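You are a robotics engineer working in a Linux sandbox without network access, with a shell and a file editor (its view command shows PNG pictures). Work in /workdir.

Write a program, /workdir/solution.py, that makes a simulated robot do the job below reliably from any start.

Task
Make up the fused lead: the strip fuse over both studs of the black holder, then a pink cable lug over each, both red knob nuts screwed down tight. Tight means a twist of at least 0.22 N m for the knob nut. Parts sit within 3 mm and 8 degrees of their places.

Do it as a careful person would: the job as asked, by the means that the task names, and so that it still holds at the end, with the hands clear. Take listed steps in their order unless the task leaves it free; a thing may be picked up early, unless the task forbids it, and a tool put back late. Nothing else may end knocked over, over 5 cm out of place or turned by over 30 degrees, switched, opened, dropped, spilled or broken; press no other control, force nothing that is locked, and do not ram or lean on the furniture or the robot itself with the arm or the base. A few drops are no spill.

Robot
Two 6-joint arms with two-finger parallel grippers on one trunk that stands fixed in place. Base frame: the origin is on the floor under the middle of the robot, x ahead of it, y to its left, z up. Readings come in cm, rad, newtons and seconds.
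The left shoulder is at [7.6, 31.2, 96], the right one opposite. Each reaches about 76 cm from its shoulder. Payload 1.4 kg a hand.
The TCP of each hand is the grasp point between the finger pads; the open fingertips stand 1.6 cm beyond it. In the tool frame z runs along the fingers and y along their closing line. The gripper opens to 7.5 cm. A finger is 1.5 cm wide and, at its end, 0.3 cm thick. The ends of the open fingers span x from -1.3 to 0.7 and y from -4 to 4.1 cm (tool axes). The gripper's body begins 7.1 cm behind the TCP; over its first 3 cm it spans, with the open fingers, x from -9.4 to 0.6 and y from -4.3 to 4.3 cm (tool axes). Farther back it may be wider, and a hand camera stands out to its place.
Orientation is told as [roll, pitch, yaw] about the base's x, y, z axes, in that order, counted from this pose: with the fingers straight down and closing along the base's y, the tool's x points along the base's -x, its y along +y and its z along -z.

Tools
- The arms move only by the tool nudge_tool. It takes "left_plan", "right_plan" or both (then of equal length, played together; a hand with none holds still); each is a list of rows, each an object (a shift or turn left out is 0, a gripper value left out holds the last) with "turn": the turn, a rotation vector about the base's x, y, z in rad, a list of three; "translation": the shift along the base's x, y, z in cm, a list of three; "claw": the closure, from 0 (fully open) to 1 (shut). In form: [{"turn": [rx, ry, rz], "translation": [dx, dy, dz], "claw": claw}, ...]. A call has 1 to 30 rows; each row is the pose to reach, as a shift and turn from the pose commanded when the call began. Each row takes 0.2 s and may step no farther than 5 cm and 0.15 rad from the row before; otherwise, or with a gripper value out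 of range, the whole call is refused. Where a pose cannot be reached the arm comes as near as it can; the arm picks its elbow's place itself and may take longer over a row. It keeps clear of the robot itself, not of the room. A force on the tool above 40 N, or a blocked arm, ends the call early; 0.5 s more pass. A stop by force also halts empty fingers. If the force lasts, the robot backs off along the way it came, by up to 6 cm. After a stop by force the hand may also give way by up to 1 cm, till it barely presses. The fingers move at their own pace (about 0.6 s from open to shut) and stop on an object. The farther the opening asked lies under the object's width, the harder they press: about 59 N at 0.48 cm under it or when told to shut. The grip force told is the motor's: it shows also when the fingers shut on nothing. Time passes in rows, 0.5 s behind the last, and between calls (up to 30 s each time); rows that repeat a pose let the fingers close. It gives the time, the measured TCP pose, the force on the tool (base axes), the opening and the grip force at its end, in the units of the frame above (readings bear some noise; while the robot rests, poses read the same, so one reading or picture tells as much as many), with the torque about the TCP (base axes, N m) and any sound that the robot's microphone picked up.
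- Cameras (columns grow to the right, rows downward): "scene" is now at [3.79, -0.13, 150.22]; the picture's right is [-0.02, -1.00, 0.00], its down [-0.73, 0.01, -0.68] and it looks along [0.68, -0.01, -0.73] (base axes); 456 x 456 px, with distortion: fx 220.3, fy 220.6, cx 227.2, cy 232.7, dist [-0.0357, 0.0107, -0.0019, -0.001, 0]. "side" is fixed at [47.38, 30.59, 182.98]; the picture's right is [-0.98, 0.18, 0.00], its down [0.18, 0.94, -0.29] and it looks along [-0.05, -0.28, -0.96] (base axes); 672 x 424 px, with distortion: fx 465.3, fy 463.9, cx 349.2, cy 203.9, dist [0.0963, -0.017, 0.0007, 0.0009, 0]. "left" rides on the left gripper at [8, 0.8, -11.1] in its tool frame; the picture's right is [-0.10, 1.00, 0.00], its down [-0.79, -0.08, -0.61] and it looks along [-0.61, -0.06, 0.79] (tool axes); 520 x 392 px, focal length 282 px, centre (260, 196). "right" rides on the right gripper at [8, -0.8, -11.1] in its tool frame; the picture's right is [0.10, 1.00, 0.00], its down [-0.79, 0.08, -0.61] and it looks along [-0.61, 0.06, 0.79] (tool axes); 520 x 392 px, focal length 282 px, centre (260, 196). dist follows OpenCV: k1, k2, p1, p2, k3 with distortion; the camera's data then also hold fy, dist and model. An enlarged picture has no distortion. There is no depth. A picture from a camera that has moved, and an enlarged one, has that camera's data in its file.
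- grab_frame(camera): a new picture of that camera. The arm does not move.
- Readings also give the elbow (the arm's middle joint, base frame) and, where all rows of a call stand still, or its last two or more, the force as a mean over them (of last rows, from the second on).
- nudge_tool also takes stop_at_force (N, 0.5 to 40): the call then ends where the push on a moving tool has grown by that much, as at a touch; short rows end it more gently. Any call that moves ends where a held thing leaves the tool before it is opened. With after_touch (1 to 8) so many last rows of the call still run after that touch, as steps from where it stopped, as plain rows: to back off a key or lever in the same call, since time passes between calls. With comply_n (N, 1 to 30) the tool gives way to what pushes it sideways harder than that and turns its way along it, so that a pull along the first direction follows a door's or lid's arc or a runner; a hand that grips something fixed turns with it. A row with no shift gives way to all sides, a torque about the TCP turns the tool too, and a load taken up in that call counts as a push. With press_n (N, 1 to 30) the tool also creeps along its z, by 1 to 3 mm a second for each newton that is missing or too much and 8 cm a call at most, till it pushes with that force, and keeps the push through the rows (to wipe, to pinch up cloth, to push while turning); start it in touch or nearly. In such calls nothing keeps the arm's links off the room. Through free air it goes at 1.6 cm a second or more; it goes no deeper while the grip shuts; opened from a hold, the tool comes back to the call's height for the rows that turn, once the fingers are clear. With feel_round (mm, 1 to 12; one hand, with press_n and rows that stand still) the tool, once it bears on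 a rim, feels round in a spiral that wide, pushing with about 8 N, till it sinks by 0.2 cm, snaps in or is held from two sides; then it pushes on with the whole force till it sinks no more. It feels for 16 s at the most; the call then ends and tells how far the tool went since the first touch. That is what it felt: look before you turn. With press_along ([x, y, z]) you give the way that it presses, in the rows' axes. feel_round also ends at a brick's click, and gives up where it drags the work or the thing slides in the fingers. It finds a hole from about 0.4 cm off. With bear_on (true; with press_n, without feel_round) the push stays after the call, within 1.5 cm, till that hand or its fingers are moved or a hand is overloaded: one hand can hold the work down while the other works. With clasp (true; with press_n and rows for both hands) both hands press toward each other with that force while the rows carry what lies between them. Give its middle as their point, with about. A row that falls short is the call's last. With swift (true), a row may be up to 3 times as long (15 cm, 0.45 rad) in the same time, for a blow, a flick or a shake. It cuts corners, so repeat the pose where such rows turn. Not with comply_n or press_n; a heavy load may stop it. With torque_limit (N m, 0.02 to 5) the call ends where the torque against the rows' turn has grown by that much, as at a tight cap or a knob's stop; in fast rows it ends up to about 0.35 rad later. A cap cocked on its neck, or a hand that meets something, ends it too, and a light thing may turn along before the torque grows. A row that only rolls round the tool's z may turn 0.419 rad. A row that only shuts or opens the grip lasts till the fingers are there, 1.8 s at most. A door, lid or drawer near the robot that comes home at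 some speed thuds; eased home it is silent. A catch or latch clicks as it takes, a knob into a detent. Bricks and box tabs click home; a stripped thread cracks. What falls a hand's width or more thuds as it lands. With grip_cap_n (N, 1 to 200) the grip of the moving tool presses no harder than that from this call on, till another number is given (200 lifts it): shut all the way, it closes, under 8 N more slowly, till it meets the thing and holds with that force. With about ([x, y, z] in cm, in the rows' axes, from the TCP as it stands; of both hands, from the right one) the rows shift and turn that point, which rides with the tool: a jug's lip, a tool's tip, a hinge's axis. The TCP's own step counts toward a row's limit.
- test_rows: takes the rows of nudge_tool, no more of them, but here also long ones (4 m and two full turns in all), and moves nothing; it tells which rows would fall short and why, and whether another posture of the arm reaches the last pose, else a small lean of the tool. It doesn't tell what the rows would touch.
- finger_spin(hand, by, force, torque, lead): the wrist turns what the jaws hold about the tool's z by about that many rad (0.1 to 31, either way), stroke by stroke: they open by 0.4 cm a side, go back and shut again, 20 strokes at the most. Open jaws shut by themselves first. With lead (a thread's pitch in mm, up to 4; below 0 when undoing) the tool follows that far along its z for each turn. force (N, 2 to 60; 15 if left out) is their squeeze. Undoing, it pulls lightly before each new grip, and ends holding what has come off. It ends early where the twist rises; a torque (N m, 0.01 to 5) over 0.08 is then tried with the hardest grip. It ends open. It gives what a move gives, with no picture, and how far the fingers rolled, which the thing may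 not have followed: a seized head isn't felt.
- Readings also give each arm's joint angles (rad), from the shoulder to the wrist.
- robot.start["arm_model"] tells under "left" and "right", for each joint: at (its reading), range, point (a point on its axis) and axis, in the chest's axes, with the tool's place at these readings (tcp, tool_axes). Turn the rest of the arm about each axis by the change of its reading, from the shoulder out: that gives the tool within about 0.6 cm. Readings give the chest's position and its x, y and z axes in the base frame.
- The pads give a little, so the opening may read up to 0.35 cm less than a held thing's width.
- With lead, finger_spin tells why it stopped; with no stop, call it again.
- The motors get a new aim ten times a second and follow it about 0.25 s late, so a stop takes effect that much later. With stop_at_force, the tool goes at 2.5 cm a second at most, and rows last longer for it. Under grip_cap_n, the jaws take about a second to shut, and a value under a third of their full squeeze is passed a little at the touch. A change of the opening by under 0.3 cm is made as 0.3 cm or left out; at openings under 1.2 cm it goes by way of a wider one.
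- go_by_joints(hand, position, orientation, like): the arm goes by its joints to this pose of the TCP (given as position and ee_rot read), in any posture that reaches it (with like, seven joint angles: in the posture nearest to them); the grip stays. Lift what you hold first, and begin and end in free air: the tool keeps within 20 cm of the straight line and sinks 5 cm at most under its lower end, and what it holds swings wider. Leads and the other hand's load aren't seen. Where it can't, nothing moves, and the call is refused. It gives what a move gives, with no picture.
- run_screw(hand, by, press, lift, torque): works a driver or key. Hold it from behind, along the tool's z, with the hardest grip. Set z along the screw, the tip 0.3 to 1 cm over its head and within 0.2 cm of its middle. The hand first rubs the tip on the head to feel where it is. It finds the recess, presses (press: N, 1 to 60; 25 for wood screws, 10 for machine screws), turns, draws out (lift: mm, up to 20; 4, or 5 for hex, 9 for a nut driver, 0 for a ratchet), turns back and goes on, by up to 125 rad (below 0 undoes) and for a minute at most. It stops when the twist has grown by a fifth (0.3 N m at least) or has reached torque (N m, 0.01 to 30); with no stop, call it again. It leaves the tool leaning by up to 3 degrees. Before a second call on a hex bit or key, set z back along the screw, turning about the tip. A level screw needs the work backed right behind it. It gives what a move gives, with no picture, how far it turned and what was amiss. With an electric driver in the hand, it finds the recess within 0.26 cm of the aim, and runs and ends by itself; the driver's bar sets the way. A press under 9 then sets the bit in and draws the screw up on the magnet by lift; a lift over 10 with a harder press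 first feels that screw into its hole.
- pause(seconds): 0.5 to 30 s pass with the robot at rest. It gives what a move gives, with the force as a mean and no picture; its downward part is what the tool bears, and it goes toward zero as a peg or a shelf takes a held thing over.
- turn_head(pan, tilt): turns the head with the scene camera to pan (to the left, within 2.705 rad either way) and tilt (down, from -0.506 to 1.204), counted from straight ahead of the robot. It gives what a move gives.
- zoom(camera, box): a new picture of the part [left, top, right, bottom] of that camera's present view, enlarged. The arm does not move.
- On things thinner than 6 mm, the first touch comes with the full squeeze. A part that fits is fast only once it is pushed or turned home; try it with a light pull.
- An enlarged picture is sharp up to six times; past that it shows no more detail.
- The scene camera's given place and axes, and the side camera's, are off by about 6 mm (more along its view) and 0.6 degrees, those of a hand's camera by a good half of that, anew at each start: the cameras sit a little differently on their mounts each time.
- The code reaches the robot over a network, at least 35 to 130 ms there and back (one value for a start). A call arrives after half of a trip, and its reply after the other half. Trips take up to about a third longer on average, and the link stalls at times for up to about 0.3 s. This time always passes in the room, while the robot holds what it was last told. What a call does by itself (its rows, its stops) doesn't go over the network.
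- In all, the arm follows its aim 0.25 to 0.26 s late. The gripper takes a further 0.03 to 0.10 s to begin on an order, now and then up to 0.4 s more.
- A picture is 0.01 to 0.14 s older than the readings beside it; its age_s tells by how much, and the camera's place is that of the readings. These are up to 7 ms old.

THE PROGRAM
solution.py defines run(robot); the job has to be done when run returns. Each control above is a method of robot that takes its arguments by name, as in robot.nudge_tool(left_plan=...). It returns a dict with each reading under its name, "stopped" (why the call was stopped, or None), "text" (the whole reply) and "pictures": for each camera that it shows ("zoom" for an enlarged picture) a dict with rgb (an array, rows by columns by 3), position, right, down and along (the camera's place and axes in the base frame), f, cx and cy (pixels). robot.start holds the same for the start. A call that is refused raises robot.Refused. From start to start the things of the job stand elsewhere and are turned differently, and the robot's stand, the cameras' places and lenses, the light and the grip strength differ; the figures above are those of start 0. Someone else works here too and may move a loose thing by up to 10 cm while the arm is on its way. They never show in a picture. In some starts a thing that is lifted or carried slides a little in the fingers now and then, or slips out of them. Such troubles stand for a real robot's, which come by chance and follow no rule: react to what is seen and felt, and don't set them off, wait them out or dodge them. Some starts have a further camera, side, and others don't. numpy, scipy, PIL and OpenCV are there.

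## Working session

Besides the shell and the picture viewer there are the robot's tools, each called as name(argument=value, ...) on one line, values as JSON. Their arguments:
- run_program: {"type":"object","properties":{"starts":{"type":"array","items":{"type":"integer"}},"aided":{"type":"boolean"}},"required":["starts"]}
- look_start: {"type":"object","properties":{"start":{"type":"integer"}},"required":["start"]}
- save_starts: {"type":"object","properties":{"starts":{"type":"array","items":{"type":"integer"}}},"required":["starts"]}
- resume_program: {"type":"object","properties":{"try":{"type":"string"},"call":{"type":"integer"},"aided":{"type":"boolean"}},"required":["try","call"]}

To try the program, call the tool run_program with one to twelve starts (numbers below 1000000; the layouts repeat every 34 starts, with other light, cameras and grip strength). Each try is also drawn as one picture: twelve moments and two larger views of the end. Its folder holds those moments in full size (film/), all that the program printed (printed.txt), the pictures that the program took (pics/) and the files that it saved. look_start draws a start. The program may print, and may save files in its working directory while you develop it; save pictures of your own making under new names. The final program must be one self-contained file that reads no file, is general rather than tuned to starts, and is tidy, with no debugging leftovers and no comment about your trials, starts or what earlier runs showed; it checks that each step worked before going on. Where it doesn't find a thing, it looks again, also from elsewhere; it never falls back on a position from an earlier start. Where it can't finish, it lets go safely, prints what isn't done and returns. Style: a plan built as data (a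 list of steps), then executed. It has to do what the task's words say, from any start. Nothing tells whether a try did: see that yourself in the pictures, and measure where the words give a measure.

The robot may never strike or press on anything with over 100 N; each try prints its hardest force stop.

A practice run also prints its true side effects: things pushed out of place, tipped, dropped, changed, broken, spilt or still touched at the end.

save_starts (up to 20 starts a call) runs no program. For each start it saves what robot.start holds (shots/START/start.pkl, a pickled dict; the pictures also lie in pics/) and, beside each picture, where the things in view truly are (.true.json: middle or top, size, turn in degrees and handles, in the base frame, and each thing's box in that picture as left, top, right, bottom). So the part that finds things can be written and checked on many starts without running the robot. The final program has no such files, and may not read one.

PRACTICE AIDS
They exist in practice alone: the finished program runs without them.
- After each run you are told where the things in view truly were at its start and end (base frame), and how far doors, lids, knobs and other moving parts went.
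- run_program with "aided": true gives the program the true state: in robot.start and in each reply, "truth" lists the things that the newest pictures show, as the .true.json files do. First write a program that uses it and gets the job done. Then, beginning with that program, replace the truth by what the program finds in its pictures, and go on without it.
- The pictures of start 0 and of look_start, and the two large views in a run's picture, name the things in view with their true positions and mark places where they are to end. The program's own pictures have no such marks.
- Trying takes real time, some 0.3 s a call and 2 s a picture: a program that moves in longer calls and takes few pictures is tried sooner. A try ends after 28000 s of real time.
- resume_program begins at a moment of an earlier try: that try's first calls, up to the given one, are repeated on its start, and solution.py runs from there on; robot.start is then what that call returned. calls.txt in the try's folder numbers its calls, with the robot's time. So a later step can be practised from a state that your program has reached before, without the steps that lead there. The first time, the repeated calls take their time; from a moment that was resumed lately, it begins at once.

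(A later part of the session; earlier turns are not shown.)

```bash
cd /workdir && wc -l src/* && cat src/40_arm* 
```

```text
   15 src/00_head.py
   77 src/10_geometry.py
  106 src/20_shapes.py
   97 src/25_parts.py
  150 src/30_vision.py
  174 src/32_finding.py
   66 src/34_ground.py
   81 src/36_kinds.py
  308 src/40_arm.py
  168 src/50_planning.py
  249 src/60_scene.py
  137 src/70_handling.py
  149 src/75_screwing.py
  225 src/80_job.py
 2002 total
# ---------------------------------------------------------------- the arms

DOWN = np.diag([-1.0, 1.0, -1.0])        # the tool's axes at roll = pitch = yaw = 0
BASES = {"left": np.array([6.0, 30.0, 96.0]), "right": np.array([6.0, -30.0, 96.0])}
SHOULDER, UPPER_ARM, FOREARM, WRIST = 2.0, 26.4, math.hypot(24.5, 6.0), 7.4
ELBOW_BEND = math.atan2(6.0, 24.5)
TCP_FROM_WRIST = np.array([4.4, 0.0, 16.63])
JOINT_LOW = np.array([-2.58, -1.536, ELBOW_BEND + 0.15, -1.536, -1.536, -2.059])
JOINT_HIGH = np.array([2.58, 2.059, 3.054, 1.536, 1.536, 2.059])
FRICTION = np.array([0.0065, 0.025, 0.015, 0.015, 0.012, 0.012])    # how far each joint trails its command
FULL_GAP = 7.5
CARRY_LEVEL = 92.0


def forward(hand, q):
    """The tool pose at these joint angles: base, shoulder, elbow and the wrist's pitch, lean and roll."""
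    base, shoulder, elbow, pitch, lean, roll = q
    links = np.array([shoulder, shoulder + elbow - ELBOW_BEND, shoulder + elbow + pitch])
    lengths = np.array([UPPER_ARM, FOREARM, WRIST])
    wrist = rot(base * Z) @ (SHOULDER + lengths @ np.sin(links), 0, lengths @ np.cos(links))
    R = rot(base * Z) @ rot((links[2] - math.pi) * Y) @ rot(lean * X) @ rot(roll * Z) @ DOWN
    return pose(R, BASES[hand] + wrist + R @ TCP_FROM_WRIST)


def joints(hand, T):
    """The joint angles for one tool pose or many; beyond its reach the arm comes out stretched."""
    R = T[..., :3, :3]
    wrist = T[..., :3, 3] - R @ TCP_FROM_WRIST - BASES[hand]
    base = np.arctan2(wrist[..., 1], wrist[..., 0])
    c, s, M = np.cos(base)[..., None], np.sin(base)[..., None], R @ DOWN
    out, across = c * M[..., 0, :] + s * M[..., 1, :], c * M[..., 1, :] - s * M[..., 0, :]
    slope = np.arctan2(out[..., 2], M[..., 2, 2])
    r = np.hypot(wrist[..., 0], wrist[..., 1]) - SHOULDER + WRIST * np.sin(slope)
    z = wrist[..., 2] + WRIST * np.cos(slope)
    fold = np.clip((r * r + z * z - UPPER_ARM ** 2 - FOREARM ** 2) / (2 * UPPER_ARM * FOREARM), -1, 1)
    bend = np.arccos(fold)
    shoulder = np.arctan2(r, z) - np.arctan2(FOREARM * np.sin(bend), UPPER_ARM + FOREARM * fold)
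    elbow = bend + ELBOW_BEND
    return np.stack([base, shoulder, elbow, slope + math.pi - shoulder - elbow,
                     np.arcsin(np.clip(-across[..., 2], -1, 1)), np.arctan2(across[..., 0], across[..., 1])], -1)


def room(q):
    """How far the joints are from their nearest limit."""
    return np.minimum(q - JOINT_LOW, JOINT_HIGH - q).min(-1)


def alike(tools, T, distance):
    """Which of the poses lie near another and are turned much as it is."""
    return ((np.linalg.norm(tools[..., :3, 3] - T[:3, 3], axis=-1) < distance)
            & (np.sum(tools[..., :3, :3] * T[:3, :3], (-1, -2)) > 2.9))


def claw_for(gap):
    return float(np.clip(1 - gap / FULL_GAP, 0, 1))


def camera_pose(picture):
    u, _, vt = np.linalg.svd(np.c_[picture["right"], picture["down"], picture["along"]])
    return pose(u @ vt, picture["position"])


class Trouble(Exception):
    """A step did not go as it should."""


class Link:
    """The robot, and the latest readings of its arms."""

    def __init__(self, robot):
        self.robot, self.latest = robot, robot.start

    def call(self, control, **arguments):
        try:
            reply = getattr(self.robot, control)(**arguments)
        except self.robot.Refused as refusal:
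            raise Trouble(f"{control} was refused: {refusal}") from refusal
        if "left_position" in reply:
            self.latest = reply
        return reply


class Arm:
    """One arm. Goals are true poses; readings and commands differ from them by slant and offset."""

    def __init__(self, link, hand):
        self.link, self.hand = link, hand
        self.slant, self.offset = np.zeros(3), np.zeros(3)
        self.aim = self.reading
        self.picture = link.robot.start["pictures"][hand]
        self.mount = inv(self.reading) @ camera_pose(self.picture)
        self.lag = np.zeros(6)
        self.failures = []    # tool poses at which something went wrong
        self.side = 1 if hand == "left" else -1
        self.parked = pose(rot(1.25 * self.side * Z) @ DOWN, (15, 57 * self.side, 102))

    def sensor(self, name):
        return np.array(self.link.latest[f"{self.hand}_{name}"], float)

    @property
    def reading(self):
        return pose(Rotation.from_euler("xyz", self.sensor("ee_rot")).as_matrix() @ DOWN, self.sensor("position"))

    @property
    def gap(self):
        return float(self.sensor("finger_gap"))

    @property
    def tool(self):
        return self.as_true(self.reading)

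    @property
    def aimed(self):
        return self.as_true(self.aim)

    @property
    def holds(self):
        return self.gap > 0.4 and self.sensor("gripper_force") > 5

    def misgivings(self, tools):
        """A cost for poses that are like one that failed."""
        return sum(1.5 * alike(tools, T, 2.5) for T in self.failures)

    @contextmanager
    def attempt(self, tool):
        """Remembers a pose if what is done there fails."""
        try:
            yield
        except Trouble:
            self.failures.append(tool)
            raise

    def is_over(self, tools):
        return alike(tools, self.tool, 7)

    def as_true(self, read):
        return pose(rot(self.slant) @ read[:3, :3], read[:3, 3] + self.offset)

    def as_read(self, goal):
        read = goal.copy()
        read[..., :3, :3] = rot(-self.slant) @ goal[..., :3, :3]
        read[..., :3, 3] -= self.offset
        return read

    def joints_for(self, goal):
        return joints(self.hand, self.as_read(goal))

    def way_in(self, tool):
        """The way down that keeps what lies between the jaws between them; it slants in under the robot's plate."""
        near = np.clip((PLATE_EDGE + 6.5 + self.offset[0] - tool[..., 0, 3:]) / 4, 0, 1)
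        way, closing = -Z - 0.8 * near * X, tool[..., :3, 1]
        return unit(way - np.sum(way * closing, -1, keepdims=True) * closing)

    def backed_off(self, tool, distance):
        backed = tool.copy()
        backed[..., :3, 3] -= distance * self.way_in(tool)
        return backed

    def correct(self, tool):
        """Takes this for the true pose of the tool at the present reading."""
        self.slant = rotvec(tool[:3, :3] @ self.reading[:3, :3].T)
        self.offset = tool[:3, 3] - self.reading[:3, 3]

    def play(self, path, gap=None, **options):
        """Commands one set of joint angles after the other, a row each."""
        aims = [forward(self.hand, np.clip(q, JOINT_LOW + 0.01, JOINT_HIGH - 0.01)) for q in path]
        for first in range(0, len(aims), 30):
            batch = aims[first:first + 30]
            rows = [{"translation": (T[:3, 3] - self.aim[:3, 3]).tolist(),
                     "turn": rotvec(T[:3, :3] @ self.aim[:3, :3].T).tolist(),
                     **({} if gap is None else {"claw": claw_for(gap)})} for T in batch]
            reply = self.link.call("nudge_tool", **{f"{self.hand}_plan": rows}, **options)
            self.aim = batch[-1]
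            short = [key for key in reply if "out of reach" in key]
            if reply["stopped"] or short:
                self.aim = self.reading
                raise Trouble(f"the {self.hand} arm was stopped: {reply['stopped'] or short[0]}")

    def between(self, first, last, step, angle):
        """Joint angles from first to last, so that the tool steps no farther than step and angle."""
        for count in itertools.count(max(1, int(np.abs(last - first).max() / (2 * angle)))):
            path = np.linspace(first, last, count + 1)
            poses = [forward(self.hand, q) for q in path]
            if np.all(np.array([gap_between(*pair) for pair in zip(poses, poses[1:])]) < (step, angle)):
                return list(path[1:])

    def through(self, stations, step=3.5, angle=0.13, wait=0, rest=1, **options):
        """Passes through sets of joint angles, standing still for some rows before and after."""
        path = [joints(self.hand, self.aim)] * (1 + wait)
        for q in stations:
            path += self.between(path[-1], q, step, angle)
        self.play(path[1:] + path[-1:] * rest, **options)

    def raised(self, T, level):
        """Joint angles for a pose lifted to a level, and drawn in as far as the arm needs."""
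        T = shift(max(0.0, level - T[2, 3]) * Z) @ T
        inward = unit((BASES[self.hand] - T[:3, 3]) * (1, 1, 0))
        options = self.joints_for(np.array([shift(d * inward) @ T for d in np.arange(0, 12, 0.5)]))
        return np.clip(options[np.argmax(options[:, 2] > JOINT_LOW[2] + 0.08)], JOINT_LOW + 0.02, JOINT_HIGH - 0.02)

    def travel(self, goal, level=CARRY_LEVEL, **options):
        """Goes up to a level, across, and down to a pose."""
        distance, angle = gap_between(self.aimed, goal)
        stations = []
        if distance > 4 or angle > 0.3:
            for q in np.linspace(self.raised(self.aimed, level), self.raised(goal, level), 7):
                stations.append(self.raised(self.as_true(forward(self.hand, q)), level))
        self.through(stations + [self.raised(goal, 0)], **options)

    def park(self):
        """Stands the hand aside, out of the scene camera's way."""
        if gap_between(self.aim, self.parked)[0] > 1:
            self.travel(self.as_true(self.parked), 96)

    def resync(self):
        """Parks by the joints, which makes the commanded pose known again after a stop."""
        self.link.call("go_by_joints", hand=self.hand, position=self.parked[:3, 3].tolist(),
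                       orientation=rotvec(self.parked[:3, :3] @ DOWN).tolist())
        self.aim, self.lag = self.parked, np.zeros(6)

    def slide(self, motion, step=0.5, **options):
        """Applies a motion, given in true coordinates, to the commanded pose along a straight way."""
        start = self.aimed
        end = motion @ start
        count = 1 + int(gap_between(start, end)[0] / 2)
        self.through([self.raised(blend(start, end, (i + 1) / count), 0) for i in range(count)], step, **options)

    def withdraw(self, distance, **options):
        self.slide(shift(-distance * self.way_in(self.aimed)), 0.9, **options)

    def follow(self, tools, gap=None, **options):
        """Passes through tool poses, making up for the joints' friction; the jaws move before that."""
        path = self.joints_for(np.array(tools))
        path += FRICTION * np.clip(np.gradient(path, axis=0) / 0.004, -1, 1)
        self.through(list(path), angle=0.145, rest=2, wait=0 if gap is None else 2, gap=gap, **options)

    def orbit(self, tool, centre, first, last, **options):
        """Takes a tool pose round a vertical axis from one angle to another."""
        angles = np.linspace(first, last, 2 + int(abs(last - first) / 0.12))
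        self.follow([turn(a * Z, centre) @ tool for a in angles], **options)

    def settle(self, goal, way=-Z, tolerance=0.08, tries=3):
        """Arrives at a pose along a way, every joint from a known side, so that friction repeats."""
        wanted = self.joints_for(goal)
        run_up = self.joints_for(shift(-1.8 * way) @ goal) - wanted
        sides = np.where(np.abs(run_up) > FRICTION / 3, -np.sign(run_up), -1)
        run_up = -sides * np.maximum(np.abs(run_up), 2.5 * FRICTION)
        for _ in range(tries):
            command = wanted + sides * FRICTION + self.lag
            self.through([command + run_up], rest=2)
            self.play(list(np.linspace(command + run_up, command, 7)[1:]) + [command] * 2)
            self.lag = self.lag + 0.8 * np.clip(wanted - joints(self.hand, self.reading), -0.03, 0.03)
            miss = self.tool[:3, 3] - goal[:3, 3]
            if norm(miss - 0.7 * way * (miss @ way)) < tolerance:
                break

    def reach_for(self, goal):
        """Brings the open fingers to a pose, or eases off what they meet on the way; returns how far they stay short."""
        way, lag = self.way_in(goal), self.lag
        self.settle(goal, way, 0.12, 2)
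        short = float((goal[:3, 3] - self.tool[:3, 3]) @ way)
        if short > 0.3:
            self.lag = lag
            self.settle(shift(-(short + 0.1) * way) @ goal, way, tries=1)
        return short

    def set_gap(self, gap, rows=5, **options):
        self.play([joints(self.hand, self.aim)] * rows, gap, **options)

    def look(self, point=None, radius=None):
        """A picture of the hand's camera, enlarged round a point if one is given."""
        camera = self.tool @ self.mount
        if point is None:
            view = View(self.link.call("grab_frame", camera=self.hand)["pictures"][self.hand], camera)
        else:
            box = box_round(View(self.picture, camera), point, radius)
            view = View(self.link.call("zoom", camera=self.hand, box=box)["pictures"]["zoom"], camera)
        view.cover += [(fingers_shape(self.gap), self.tool), (ROBOT_PLATE, shift(self.offset))]
        return view


class Head:
    """The scene camera."""

    def __init__(self, link):
        self.link, self.whole = link, None

    def aim(self, tilt):
        self.link.call("turn_head", pan=0.0, tilt=tilt)
        picture = self.link.call("grab_frame", camera="scene")["pictures"]["scene"]
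        self.whole = View(picture, camera_pose(picture))

    def look(self, point, radius):
        box = box_round(self.whole, np.asarray(point, float), radius)
        picture = self.link.call("zoom", camera="scene", box=box)["pictures"]["zoom"]
        view = View(picture, camera_pose(picture))
        view.cover.append((ROBOT_PLATE, np.eye(4)))
        return view


def box_round(view, point, radius):
    """The part of a picture, in the picture's proportions, that shows a ball round a point."""
    half = view.size / view.size.min() * radius * view.scale(point)
    half = np.clip(half, view.size / 12, view.size / 2)
    middle = np.clip(view.project(point), half, view.size - half)
    return [int(round(v)) for v in (*(middle - half), *(middle + half))]
```

```bash
cd /workdir && cat src/60_scene*
```

```text
# ---------------------------------------------------------------- what is where

TRUSTED = 0.68      # of a part that is found without a hint
RECOGNISED = 0.5    # of a part that is found where it was expected
LUG_LEVEL = PAD_TOP + FUSE_TAB
SEAT_LEVELS = {FUSES: PAD_TOP, LUGS: LUG_LEVEL, NUTS: STUD_TOP - 0.3}
LUG_TIPS = ((8, 0.1), (8, 0.6), (18, 0.3), (18, 0.8), (20, 1.4), (28, 2.0))    # degrees, and the ring's lift
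TIGHT_LEVEL = 2.8    # of the underside of a nut that is down


class Scene:
    """The holder, the parts that sit on it, and the loose ones."""

    def __init__(self, robot):
        self.link = Link(robot)
        self.head = Head(self.link)
        self.arms = [Arm(self.link, hand) for hand in ("left", "right")]
        self.holder = self.ground = None
        self.seated = {}    # (kind, side) -> Part
        self.loose = []

    def seat(self, kind, side, yaw=0.0):
        outward = side * math.pi / 2 if kind is LUGS else 0.0
        return self.holder @ pose(rot((outward + yaw) * Z), (0, side * STUD_Y, SEAT_LEVELS[kind]))

    def yaw_of(self, lug, side):
        """How far a lug is turned from pointing along the holder."""
        return wrap(heading(lug[:3, 0]) - heading(self.seat(LUGS, side)[:3, 0]))

    def stud(self, side):
        return apply(self.holder, side * STUD_Y * Y)

    def free_sides(self, kind):
        return [side for side in kind.sides if (kind, side) not in self.seated]

    def seated_parts(self, kind):
        return [part for part in self.seated.values() if part.kind is kind]

    def at_stud(self, part, side):
        """Whether a part lies about where it would on its stud."""
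        out = (part.core - self.stud(side)) * (1, 1, 0)
        if part.kind is LUGS:
            return abs(norm(out) - LUG_CORE[0]) < 0.9 and abs(unit(out) @ part.pose[:3, 0]) > 0.9
        return norm(out) < 1.3

    def off_seat(self, part, side):
        """The way from the stud to the part's hole, for the worse of two, and how high the part is over its seat."""
        seat = self.seat(part.kind, side)
        holes = apply(part.pose, [STUD_Y * Y, -STUD_Y * Y] if part.kind is FUSES else [np.zeros(3)])
        studs = apply(self.holder, [STUD_Y * Y, -STUD_Y * Y] if part.kind is FUSES else [side * STUD_Y * Y])
        misses = [min(((hole - stud) * (1, 1, 0) for stud in studs), key=norm) for hole in holes]
        return max(misses, key=norm), float(holes[:, 2].max() - seat[2, 3])

    def obstacles(self, loose=(), without=None):
        fixed = self.ground.with_parts([part for part in self.seated.values() if part is not without])
        farthest = max([apply(inv(self.holder), part.core)[0] for part in self.loose], default=0.0)
        for start, top in ((max(BENCH_TOOLS, farthest + 3), 3.6), (max(BENCH_TOOLS + 9, farthest + 7), 12.0)):
            fixed.add(apply(self.holder, at_height(rectangle(start, 60, -70, 70), top)))
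        return Obstacles(fixed, loose)

    def park(self):
        for arm in self.arms:
            arm.park()

    def overview(self):
        self.park()
        return [self.head.look((38, y, PALLET_TOP), 29) for y in (25, -27)]

    def locate_holder(self):
        for tilt in (1.05, 0.8, 1.2):
            self.head.aim(tilt)
            for guess in holder_guesses(self.overview()):
                fit = fit_shape(HOLDER, guess, [self.head.look(guess[:3, 3], 11)], 0.6, (1, 1, 0.01, 0.001, 0.001, 0.1))
                if fit.match > 0.33:
                    self.holder = pose(rot(heading(fit.pose[:3, 0]) * Z), (*fit.pose[:2, 3], PALLET_TOP))
                    self.ground = fixture(self.holder)
                    return
        raise Trouble("the holder is not to be seen")

    def calibrate(self, arm):
        """Finds how the hand's camera sits by its picture of the fingers, then the hand's pose by the holder."""
        tries = []
        for place in ((-11, 12 * arm.side, 10), (-12, 22 * arm.side, 10), (-13, 0, 10)):
            arm.travel(vantage(arm, apply(self.holder, place), 0.0, 46), gap=5, rest=4)
            view = arm.look(apply(arm.tool, Z), 3.5)
            view.cover = []
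            fit = fit_shape(fingers_shape(arm.gap), arm.tool, [view], 0.6, (0.3, 0.3, 0.3, 0.005, 0.005, 0.005))
            tries.append((fit.match, inv(fit.pose) @ view.camera))
            if fit.match > 0.45:
                break
        arm.mount = max(tries, key=lambda found: found[0])[1]
        for pitch, place in ((-0.15, (-3, 2 * arm.side, 11)), (0, (-2, 0, 14))):
            arm.travel(vantage(arm, apply(self.holder, place), pitch, 46), gap=FULL_GAP, rest=4)
            fit = find_holder(arm.look(), self.holder, 3.6)
            if fit.match > 0.3:
                return arm.correct(self.holder @ inv(fit.pose) @ arm.tool)
        raise Trouble(f"the {arm.hand} camera does not show the holder")

    def register(self, arm, carried=None, doubt=0.3):
        """Corrects the hand's pose by a picture of the holder, and returns that picture."""
        view = arm.look(apply(self.holder, (0, 0, 2)), 8)
        fingers = fingers_shape(arm.gap)
        view.cover = [(fingers, arm.tool)] + [(part.kind.shape, part.pose) for part in self.seated.values()]
        view.cover += [(carried[0].shape, arm.tool @ carried[1])] if carried else []
        fit = find_holder(view, self.holder, doubt)
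        if fit.match < 0.25 or fit.shown < 15:
            raise Trouble(f"the {arm.hand} camera does not show the holder")
        correction = self.holder @ inv(fit.pose)
        arm.correct(correction @ arm.tool)
        view.camera = correction @ view.camera
        view.cover = [(fingers, arm.tool)]
        return view

    def close_up(self, kind, look, point, guesses=(), doubt=2.0):
        """The part of this kind that is nearest to a point, by an enlarged picture."""
        view = look(point, kind.radius + doubt)
        expected, parts = view.project(point), []
        for pixel in sorted(spots(kind, view, view.scale(point)), key=lambda spot: norm(spot - expected))[:2] + [expected]:
            parts.append(identify(kind, view, pixel, self.ground, guesses))
            if parts[-1].trust > TRUSTED:
                break
        return max(parts, key=lambda part: part.trust)

    def collect(self, kind, views, look, scale, known=()):
        """The parts of a kind that these pictures show besides the known ones, each checked in a close-up."""
        if len(known) >= len(kind.sides):
            return []
        guesses = [self.seat(kind, side) for side in kind.sides]
        rough = [identify(kind, view, pixel, self.ground, guesses, 2)
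                 for view in views for pixel in spots(kind, view, scale)
                 if within(view.on_level(pixel, PALLET_TOP + 1), self.holder, WORK_AREA)]
        parts = list(known)
        for guess in sorted(rough, key=lambda part: -part.trust):
            if guess.trust > RECOGNISED and len(parts) < len(kind.sides) and is_new(guess, parts):
                part = self.close_up(kind, look, guess.core, guesses)
                if part.trust > TRUSTED and is_new(part, parts, 2.5 if known else 1.2):
                    parts.append(part)
        return parts[len(known):]

    def search(self, kind):
        """Looks with the hands' cameras till they show a loose part that the scene camera does not."""
        known = [part for part in self.loose if part.kind is kind] + self.seated_parts(kind)
        for (x, y), arm in itertools.product(((25, 2), (25, 24), (38, 10), (36, 38)), self.arms):
            place = np.array([x, y * arm.side, 97.0])
            way = rot(heading(place - BASES[arm.hand]) * Z) @ rot(0.3 * Y) @ DOWN
            arm.travel(pose(way, place), gap=FULL_GAP, rest=3)
            view = arm.look()
            found = self.collect(kind, [view], arm.look, view.f / 30, known)
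            found = self.loose_nuts(found) if kind is NUTS else found
            arm.park()
            if found:
                self.loose += found
                return

    def survey(self):
        """Finds the loose parts afresh; raises Trouble if one of them has come off its seat."""
        views, before = self.overview(), set(self.seated)
        for side in LUGS.sides:
            if (LUGS, side) in self.seated:
                self.look_at_stud(side)
        self.loose = [] if self.seated_parts(LUGS) else self.loose_fuse_or_lugs(FUSES, views)
        self.loose += self.loose_fuse_or_lugs(LUGS, views)
        self.loose += self.loose_nuts(self.collect(NUTS, views, self.head.look, 7, self.seated_parts(NUTS)))
        dark = from_above(views, DARK, PALLET_TOP + CABLE_RADIUS)
        for part in self.loose + self.seated_parts(LUGS):
            if part.kind is LUGS:
                part.cable = trace_cable(part.pose, dark, self.ground)
        if before - set(self.seated):
            raise Trouble("a part has left its seat")

    def loose_fuse_or_lugs(self, kind, views):
        """The loose parts of a kind; if there are too many, the seated one that shows least has left its seat."""
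        sides = [side for side in kind.sides if (kind, side) in self.seated]
        parts = self.collect(kind, views, self.head.look, 7)
        loose = [part for part in parts if not any(self.at_stud(part, side) for side in sides)]
        sides.sort(key=lambda side: any(self.at_stud(part, side) for part in parts) + self.seated[kind, side].trust)
        for side in sides[:max(0, len(loose) + len(sides) - len(kind.sides))]:
            del self.seated[kind, side]
        return loose

    def loose_nuts(self, nuts):
        """A nut over a lug may be on the thread, where it would take the holder along if it were picked."""
        sides = [side for side in LUGS.sides if {(LUGS, side), (NUTS, side)} & set(self.seated)]
        return [nut for nut in nuts if not any(self.at_stud(nut, side) for side in sides)]

    def look_at_stud(self, side):
        """Notes by the scene camera whether a nut is on a stud, and how the lug under it is turned."""
        middle = self.stud(side) + 3.5 * Z
        view = self.head.look(middle, 7)
        starts = [(0, shift(-drop * Z) @ self.seat(NUTS, side, yaw * DEG)) for drop in (0, 0.4, 0.8) for yaw in (0, 30)]
        nut = best_fit(NUTS, Patch(view, middle, 3), starts, (0.01, 0.1, 0.4, 0.01, 0.01, 0.2), 0.15)
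        if nut.trust < RECOGNISED:
            self.seated.pop((NUTS, side), None)
            return
        self.seated[NUTS, side] = nut
        view.cover += [(NUT, part.pose) for part in self.seated_parts(NUTS)]
        patch, play = Patch(view, middle, 5.5), max(0.0, self.nut_height(side))
        poses = [shift((0.12 + 0.6 * play) * Z) @ self.seat(LUGS, side, yaw) @ turn(0.2 * play * Y)
                 for yaw in np.arange(-150, 151, 4) * DEG]
        start = max(poses, key=lambda T: patch.overlap(LUGS, T))
        lug = best_fit(LUGS, patch, [(0, start)], (0.02, 0.02, 0.02, 0.01, 0.01, 0.2), 0.15)
        lug.cable = apply(lug.pose, STRAIGHT_CABLE)
        self.seated[LUGS, side] = lug

    def nut_height(self, side):
        return float(self.seated[NUTS, side].pose[2, 3] - PALLET_TOP - TIGHT_LEVEL)

    def swing(self, side):
        """Looks how far the lug under a nut is turned from pointing along the holder."""
        self.park()
        self.look_at_stud(side)
        if (NUTS, side) not in self.seated:
            raise Trouble("the nut is not on its stud")
        return self.yaw_of(self.seated[LUGS, side].pose, side)

    def check_seat(self, arm, kind, side, last_seen):
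        """Looks with a hand's camera whether the fuse or a lug is over its studs, and notes it if so."""
        seat = self.seat(kind, side, self.yaw_of(last_seen, side) if kind is LUGS else 0.0)
        view, guesses = self.register(arm, (kind, inv(arm.tool) @ seat)), [seat]
        patch = Patch(view, apply(seat, kind.core), kind.radius + 1.2)
        if kind is LUGS:    # the cable's weight tips it up
            guesses = [seat @ pose(rot(yaw * DEG * Z) @ rot(pitch * DEG * Y) @ rot(roll * DEG * X), lift * Z)
                       for yaw, (pitch, lift), roll in itertools.product(range(-24, 25, 8), LUG_TIPS, (-18, 0, 18))]
        starts = [(0, T) for T in sorted(guesses, key=lambda T: -patch.overlap(kind, T))[:6]]
        part = best_fit(kind, patch, starts, (0.2, 0.2, 0.4, 0.1, 0.1, 0.2))
        miss, above = self.off_seat(part, side)
        if part.trust < RECOGNISED or norm(miss) > 0.7 or above > (1.1 if kind is LUGS else 0.8) or tilt_of(part.pose) > 0.6:
            raise Trouble(f"the {kind.name} is not on its seat")
        part.pose = shift(-miss) @ part.pose
        self.seated[kind, side] = part

    def inspect(self, part, side):
        """Brings the nearer hand's camera over a part that may be on its seat."""
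        arm = min(self.arms, key=lambda arm: norm(self.stud(side) - BASES[arm.hand]))
        arm.travel(vantage(arm, self.stud(side) + 8.5 * Z, -0.1, 48), gap=5.5, rest=3)
        self.register(arm, doubt=1.2)
        self.check_seat(arm, part.kind, side, part.pose)


def vantage(arm, point, pitch, reach):
    """A tool pose from which the hand's camera looks out over a point; it stays within a reach of the arm's base."""
    out = (point - BASES[arm.hand]) * (1, 1, 0)
    return pose(rot(heading(out) * Z) @ rot(pitch * Y) @ DOWN, point - unit(out) * max(0.0, norm(out) - reach))


def is_new(part, parts, distance=1.2):
    return all(norm((part.core - other.core)[:2]) > distance for other in parts)
```

```bash
cd /workdir && cat src/70_handling* src/75_screwing*
```

```text
# ---------------------------------------------------------------- picking and placing

class Load:
    """A part in a hand."""

    def __init__(self, arm, kind, grip):
        self.arm, self.kind, self.grip = arm, kind, grip
        self.held, self.taken_at = inv(grip), arm.tool

    @property
    def pose(self):
        return self.arm.tool @ self.held

    def tool_for(self, goal):
        """The tool pose that puts the part at a goal; a nut's turn about its axis does not matter."""
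        spin = heading((self.grip @ self.held)[:, 0]) if self.kind is NUTS else 0.0
        return goal @ pose(rot(spin * Z)) @ inv(self.held)

    def check_grip(self):
        if not self.kind.widths[0] - 0.15 < self.arm.gap < self.kind.widths[1] + 0.15:
            raise Trouble(f"the {self.arm.hand} hand does not hold the {self.kind.name}")

    def measure(self, view=None):
        """Finds where the part is between the fingers; it may have slid or swivelled."""
        self.check_grip()
        kind, core = self.kind, apply(self.pose, self.kind.core)
        view = view or self.arm.look(core, kind.radius + 0.7)
        patch, play = Patch(view, core, kind.radius + 1.2), (0.15, 0.15, 0.15, 0.05, 0.05, 0.05)
        part = best_fit(kind, patch, [(0, self.pose)], play, 0.2)
        if part.trust < TRUSTED:
            swivelled = [turn(a * DEG * self.arm.tool[:3, 1], core) @ self.arm.tool @ inv(self.grip)
                         for a in (0, 10, -10, 22, -22, 40, -40)]
            other = best_fit(kind, patch, [(0, patch.slide(kind, T)[1]) for T in swivelled], 2 * np.array(play))
            part = other if other.trust > part.trust + 0.1 else part
        if part.trust < RECOGNISED - 0.1:
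            raise Trouble(f"the {kind.name} is not to be seen between the fingers")
        self.held = inv(self.arm.tool) @ part.pose
        return part

    def carry(self, tool):
        """Travels to a tool pose, so high that a cable stays off the work where the hand tips it down on the way."""
        arm, end = self.arm, apply(self.held, STRAIGHT_CABLE[-1] if self.kind is LUGS else self.kind.core)
        dip = -min(forward(arm.hand, q)[2, :3] @ end for q in np.linspace(*arm.joints_for(np.array([arm.aimed, tool])), 9))
        arm.travel(tool, CARRY_LEVEL + max(0.0, dip - 2), step=3.0)

    def release(self):
        self.arm.slide(shift(0.5 * Z))
        self.arm.set_gap(self.arm.gap + 1.0, 2)
        self.arm.withdraw(4.5, rest=3)

    def lay_down(self, tool):
        self.carry(self.arm.backed_off(tool, 4))
        self.arm.settle(shift(-0.1 * Z) @ tool, self.arm.way_in(tool), tries=1)
        self.release()


def approach(scene, move):
    """Brings the open hand over the part, and notes where the hand's camera finds it."""
    arm, part, kind = move.arm, move.part, move.part.kind
    arm.travel(arm.backed_off(move.tool, 4), gap=kind.opening, rest=3)
    others = [other for other in scene.loose + scene.seated_parts(kind) if other.kind is kind and other is not part]
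    seen = scene.close_up(kind, arm.look, part.core, [part.pose], 3.5)
    if seen.trust < RECOGNISED or not is_new(seen, others):
        raise Trouble(f"the {kind.name} is no longer where it was")
    sight = part.core - part.skew - part.eye
    part.skew = seen.core - part.eye - sight * (seen.core[2] - part.eye[2]) / sight[2]
    if norm(part.skew) > 2.2:    # it has been moved
        part.eye, part.skew = seen.eye, seen.skew
    part.pose = min((seen.pose @ spin for spin in kind.spins), key=lambda T: gap_between(T, part.pose)[1])


def pick(move):
    arm, part, kind = move.arm, move.part, move.part.kind
    arm.travel(arm.backed_off(move.tool, 4), level=0)
    arm.settle(arm.backed_off(move.tool, 1.8), arm.way_in(move.tool), tries=2)
    patch = Patch(arm.look(part.core, kind.radius + 1), part.core, kind.radius + 1)
    seen = best_fit(kind, patch, [(0, part.pose), (0, patch.slide(kind, part.pose)[1])], (0.3, 0.3, 0.3, 0.04, 0.04, 0.1))
    if seen.trust < RECOGNISED:
        raise Trouble(f"the {kind.name} is no longer where it was")
    if arm.reach_for(seen.pose @ move.grip) > 0.8:
        raise Trouble(f"the fingers do not go round the {kind.name}")
    arm.set_gap(0, 3, grip_cap_n=200)
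    return Load(arm, kind, move.grip)


def line_up(scene, load, goal):
    """Brings a held part to a pose just over the studs, correcting by pictures."""
    for round_, spare in enumerate((1.2, 0, 0, 0, 0, 0)):
        load.arm.settle(load.tool_for(shift(spare * Z) @ goal))
        part = load.measure(scene.register(load.arm, (load.kind, load.held), 0.3 if round_ else 1.2))
        askew = 0 if load.kind is not FUSES else abs(wrap(heading((inv(goal) @ part.pose)[:, 0]))) * STUD_Y
        if round_ and max(norm((part.pose - goal)[:2, 3]), askew) < 0.05 + 0.02 * round_:
            break


def put_on(scene, load, goal, side):
    """Lowers a part over its studs and lets go; if it comes to stand on them, it is aimed anew."""
    arm, kind = load.arm, load.kind
    stud, bias = STUD_TOP - SEAT_LEVELS[kind], np.zeros(3)
    load.carry(load.tool_for(shift((stud + 3.5) * Z) @ goal))
    for trial in 0.2 * np.array([0 * X, 0 * X, Y, -Y, X, -X]):
        line_up(scene, load, shift((stud + 0.5) * Z + bias + trial) @ goal)
        arm.slide(shift((goal[2, 3] + stud - 1.0 - load.pose[2, 3]) * Z), 0.25, rest=3)
        miss, above = scene.off_seat(load.measure(scene.register(arm, (kind, load.held))), side)
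        if norm(miss) < 0.3 and (kind is NUTS or above < stud - 0.5):
            break
        bias = np.clip(bias + 0.7 * (trial - miss), -0.4, 0.4)
        arm.slide(shift(3 * Z))
    else:
        raise Trouble(f"the {kind.name} does not go over the stud")
    if kind is NUTS:
        arm.orbit(shift(-0.2 * Z) @ load.tool_for(goal), goal[:3, 3], 0, -STROKE)
    else:
        arm.slide(shift(-(above + 0.3) * Z), 0.25)
    load.release()


def carry_out(scene, move, side):
    """Picks the part and takes it to the goal; if that fails with the part in hand, it is laid back."""
    arm = move.arm
    load = pick(move)
    try:
        load.check_grip()
        arm.withdraw(5, rest=2)
        load.measure()
        if move.fits:
            put_on(scene, load, move.goal, side)
        else:
            load.lay_down(load.tool_for(move.goal))
    except Trouble:
        arm.failures.append(move.goal @ move.grip)
        if arm.holds and gap_between(arm.tool, load.taken_at)[0] > 1:
            arm.withdraw(3)
            load.lay_down(load.taken_at)
        raise


# ---------------------------------------------------------------- screwing down

STROKE, PITCH = 60 * DEG, 0.125
THREAD_STROKES = round((SEAT_LEVELS[NUTS] - TIGHT_LEVEL) / PITCH * 2 * math.pi / STROKE)
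SQUEEZE, TIGHT_TWIST = 40, 0.38    # N on the knob; N m beyond what the wrist shows while the nut runs free
SCREW_GRIPS = np.array(grips(NUT_CORE, Y, -Z, range(-48, 33, 4), 0.42, 0.45))


@dataclass
class Thread:
    """What is known of a nut's way down its stud."""
    strokes: float = 0.0
    free_twists: list = field(default_factory=list)

    @property
    def height(self):
        """Of the nut over the level at which it is tight."""
        return max(0.0, THREAD_STROKES - self.strokes) * PITCH * STROKE / (2 * math.pi)


class Screwing:
    """A hand round a knob, which turns it a sixth of a turn at a time."""

    def __init__(self, scene, side, thread):
        self.scene, self.side, self.thread, self.stud = scene, side, thread, scene.stud(side)
        self.angle, self.drift = 0.0, np.zeros(3)
        self.arm, self.low_tool = self.choose_grip()

    def choose_grip(self):
        """The best hand, and its pose on the tight knob at the start of a stroke."""
        scene = self.scene
        uprights = np.array([pose(R, self.stud + (TIGHT_LEVEL + 0.2) * Z) for R in turns(Z, range(0, 360, 15))])
        tools, obstacles = uprights[:, None] @ SCREW_GRIPS, scene.obstacles(without=scene.seated[NUTS, self.side])
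        costs = tool_costs(scene.arms, tools, obstacles, hand_points(2.5, NUTS.opening))[0]
        if (LUGS, self.side) in scene.seated:    # the fingers keep off its sleeve
            costs += 0.6 * (tools[..., :3, 1] @ scene.seated[LUGS, self.side].pose[:3, 0]) ** 2
        costs = np.maximum.reduce([np.roll(costs, k, 1) for k in range(5)])
        a, s, k = np.unravel_index(costs.argmin(), costs.shape)
        if costs[a, s, k] == NEVER:
            raise Trouble("no hand can turn the nut")
        return scene.arms[a], shift(-0.2 * Z) @ tools[s, k]

    @property
    def tool(self):
        return shift(self.thread.height * Z) @ self.low_tool

    def centre_on_nut(self):
        """Corrects the hand's pose by a picture of the nut, which is known to be on the stud."""
        arm, nut = self.arm, pose(np.eye(3), self.stud + (TIGHT_LEVEL + self.thread.height) * Z)
        patch = Patch(arm.look(apply(nut, NUT_CORE), 4), apply(nut, NUT_CORE), NUTS.radius + 1.2)
        starts = [(0, patch.slide(NUTS, nut @ pose(R))[1]) for R in turns(Z, (0, 20, 40))]
        seen = best_fit(NUTS, patch, starts, (0.3, 0.3, 0.3, 0.02, 0.02, 0.2))
        if seen.trust < RECOGNISED:
            raise Trouble(f"the {arm.hand} camera does not show the nut")
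        arm.correct(shift(apply(nut, NUT_CORE) - seen.core) @ arm.tool)

    def __enter__(self):
        arm = self.arm
        with arm.attempt(self.tool):
            arm.travel(shift(4.5 * Z) @ self.tool, gap=NUTS.opening, rest=3)
            with suppress(Trouble):
                self.scene.register(arm, doubt=1.2)
            arm.settle(shift(2.5 * Z) @ self.tool, tries=2)
            self.centre_on_nut()
            if arm.reach_for(self.tool) > 0.5:
                raise Trouble("the fingers do not go round the knob")
        return self

    def __exit__(self, failure, *_):
        if failure:
            self.arm.failures.append(self.tool)
        else:
            self.arm.set_gap(NUTS.opening, 2, grip_cap_n=200)
            self.arm.slide(shift(4.5 * Z), 0.8)

    def turn_knob(self, angle, squeeze=None):
        """Turns to an angle of the stroke, gripping first if a squeeze is given; returns the twist."""
        grip = {"gap": 0, "grip_cap_n": squeeze} if squeeze else {}
        self.arm.orbit(self.tool, self.stud, self.angle, angle, **grip)
        if not NUTS.widths[0] < self.arm.gap < NUTS.widths[1]:
            raise Trouble("the fingers have lost the knob")
        self.thread.strokes += (self.angle - angle) / STROKE
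        self.angle = angle
        return float(self.arm.sensor("wrist_torque")[2])

    def move_open(self, angle):
        if angle != self.angle:
            self.arm.orbit(shift(self.drift) @ self.tool, self.stud + self.drift, self.angle, angle, gap=NUTS.opening)
            wanted = turn(angle * Z, self.stud) @ self.tool
            self.drift = np.clip(self.drift + 0.6 * (wanted[:3, 3] - self.arm.tool[:3, 3]), -0.8, 0.8)
            self.angle = angle

    def stroke(self, steps):
        """Grips anew and turns on in so many steps; stops and returns True where the twist is reached."""
        self.move_open(0.0)
        twists = self.thread.free_twists
        for angle in np.linspace(0, -STROKE, steps + 1)[1:]:
            twist = self.turn_knob(angle, None if self.angle else SQUEEZE)
            if twist - np.clip(np.median(twists or [0.2]), 0.05, 0.2) > TIGHT_TWIST:
                return True
            twists.append(twist)
        return False

    def screw_down(self):
        """Turns till the nut is tight: in whole strokes at first, in short steps near the thread's end."""
        if not any(self.stroke(1 if self.thread.strokes < THREAD_STROKES - 5 else 4) for _ in range(THREAD_STROKES + 15)):
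            raise Trouble("the nut does not get tight")
        if self.thread.strokes < THREAD_STROKES * 0.6:
            self.ease(min(6, int(self.thread.strokes) + 2))
            raise Trouble("the nut binds before it is down")

    def ease(self, strokes=1):
        for _ in range(strokes):
            self.move_open(-STROKE)
            self.turn_knob(0.0, 200)


def fork_poses(stud, headings, down, sign):
    """Tool poses that point one way and straddle a cable as it swings round its stud."""
    cables = np.c_[np.cos(headings), np.sin(headings), 0 * headings]
    return [pose(np.c_[np.cross(closing, down), closing, down], stud + 6.5 * cable + 3.1 * Z + (0.9 - FINGER_TIP) * down)
            for cable, closing in zip(cables, sign * unit(np.cross(down, cables)))]


def swing_lug(scene, side, angle):
    """Leads the cable round the stud between the open fingers: by an angle, or by as much of it as a hand can."""
    lug, stud = scene.seated[LUGS, side], scene.stud(side)
    downs = [-R[:, 2] for R in [np.eye(3)] + products(turns(Z, range(0, 360, 30)), turns(Y, range(10, 51, 10)))]
    for share in (1, 0.5, 0.25):
        headings = heading(lug.core - stud) + np.linspace(0, share * angle, 3 + int(abs(share * angle) / 0.15))
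        paths = np.array([fork_poses(stud, headings, down, sign) for down in downs for sign in (1, -1)])
        costs = tool_costs(scene.arms, paths, scene.obstacles(without=lug), hand_points(1.1, 3.0))[0].max(2)
        a, k = np.unravel_index(costs.argmin(), costs.shape)
        if costs[a, k] < NEVER:
            break
    else:
        raise Trouble("no hand can reach the cable")
    arm, path = scene.arms[a], paths[k]
    with arm.attempt(path[0]):
        arm.travel(arm.backed_off(path[0], 4), gap=3.0, rest=3)
        with suppress(Trouble):
            scene.register(arm, doubt=1.2)
        if arm.reach_for(path[0]) > 0.6:
            raise Trouble("the fingers do not go round the cable")
        arm.follow(path, gap=2 * CABLE_RADIUS + 0.3)
    arm.set_gap(3.0, 2)
    arm.withdraw(5)
```

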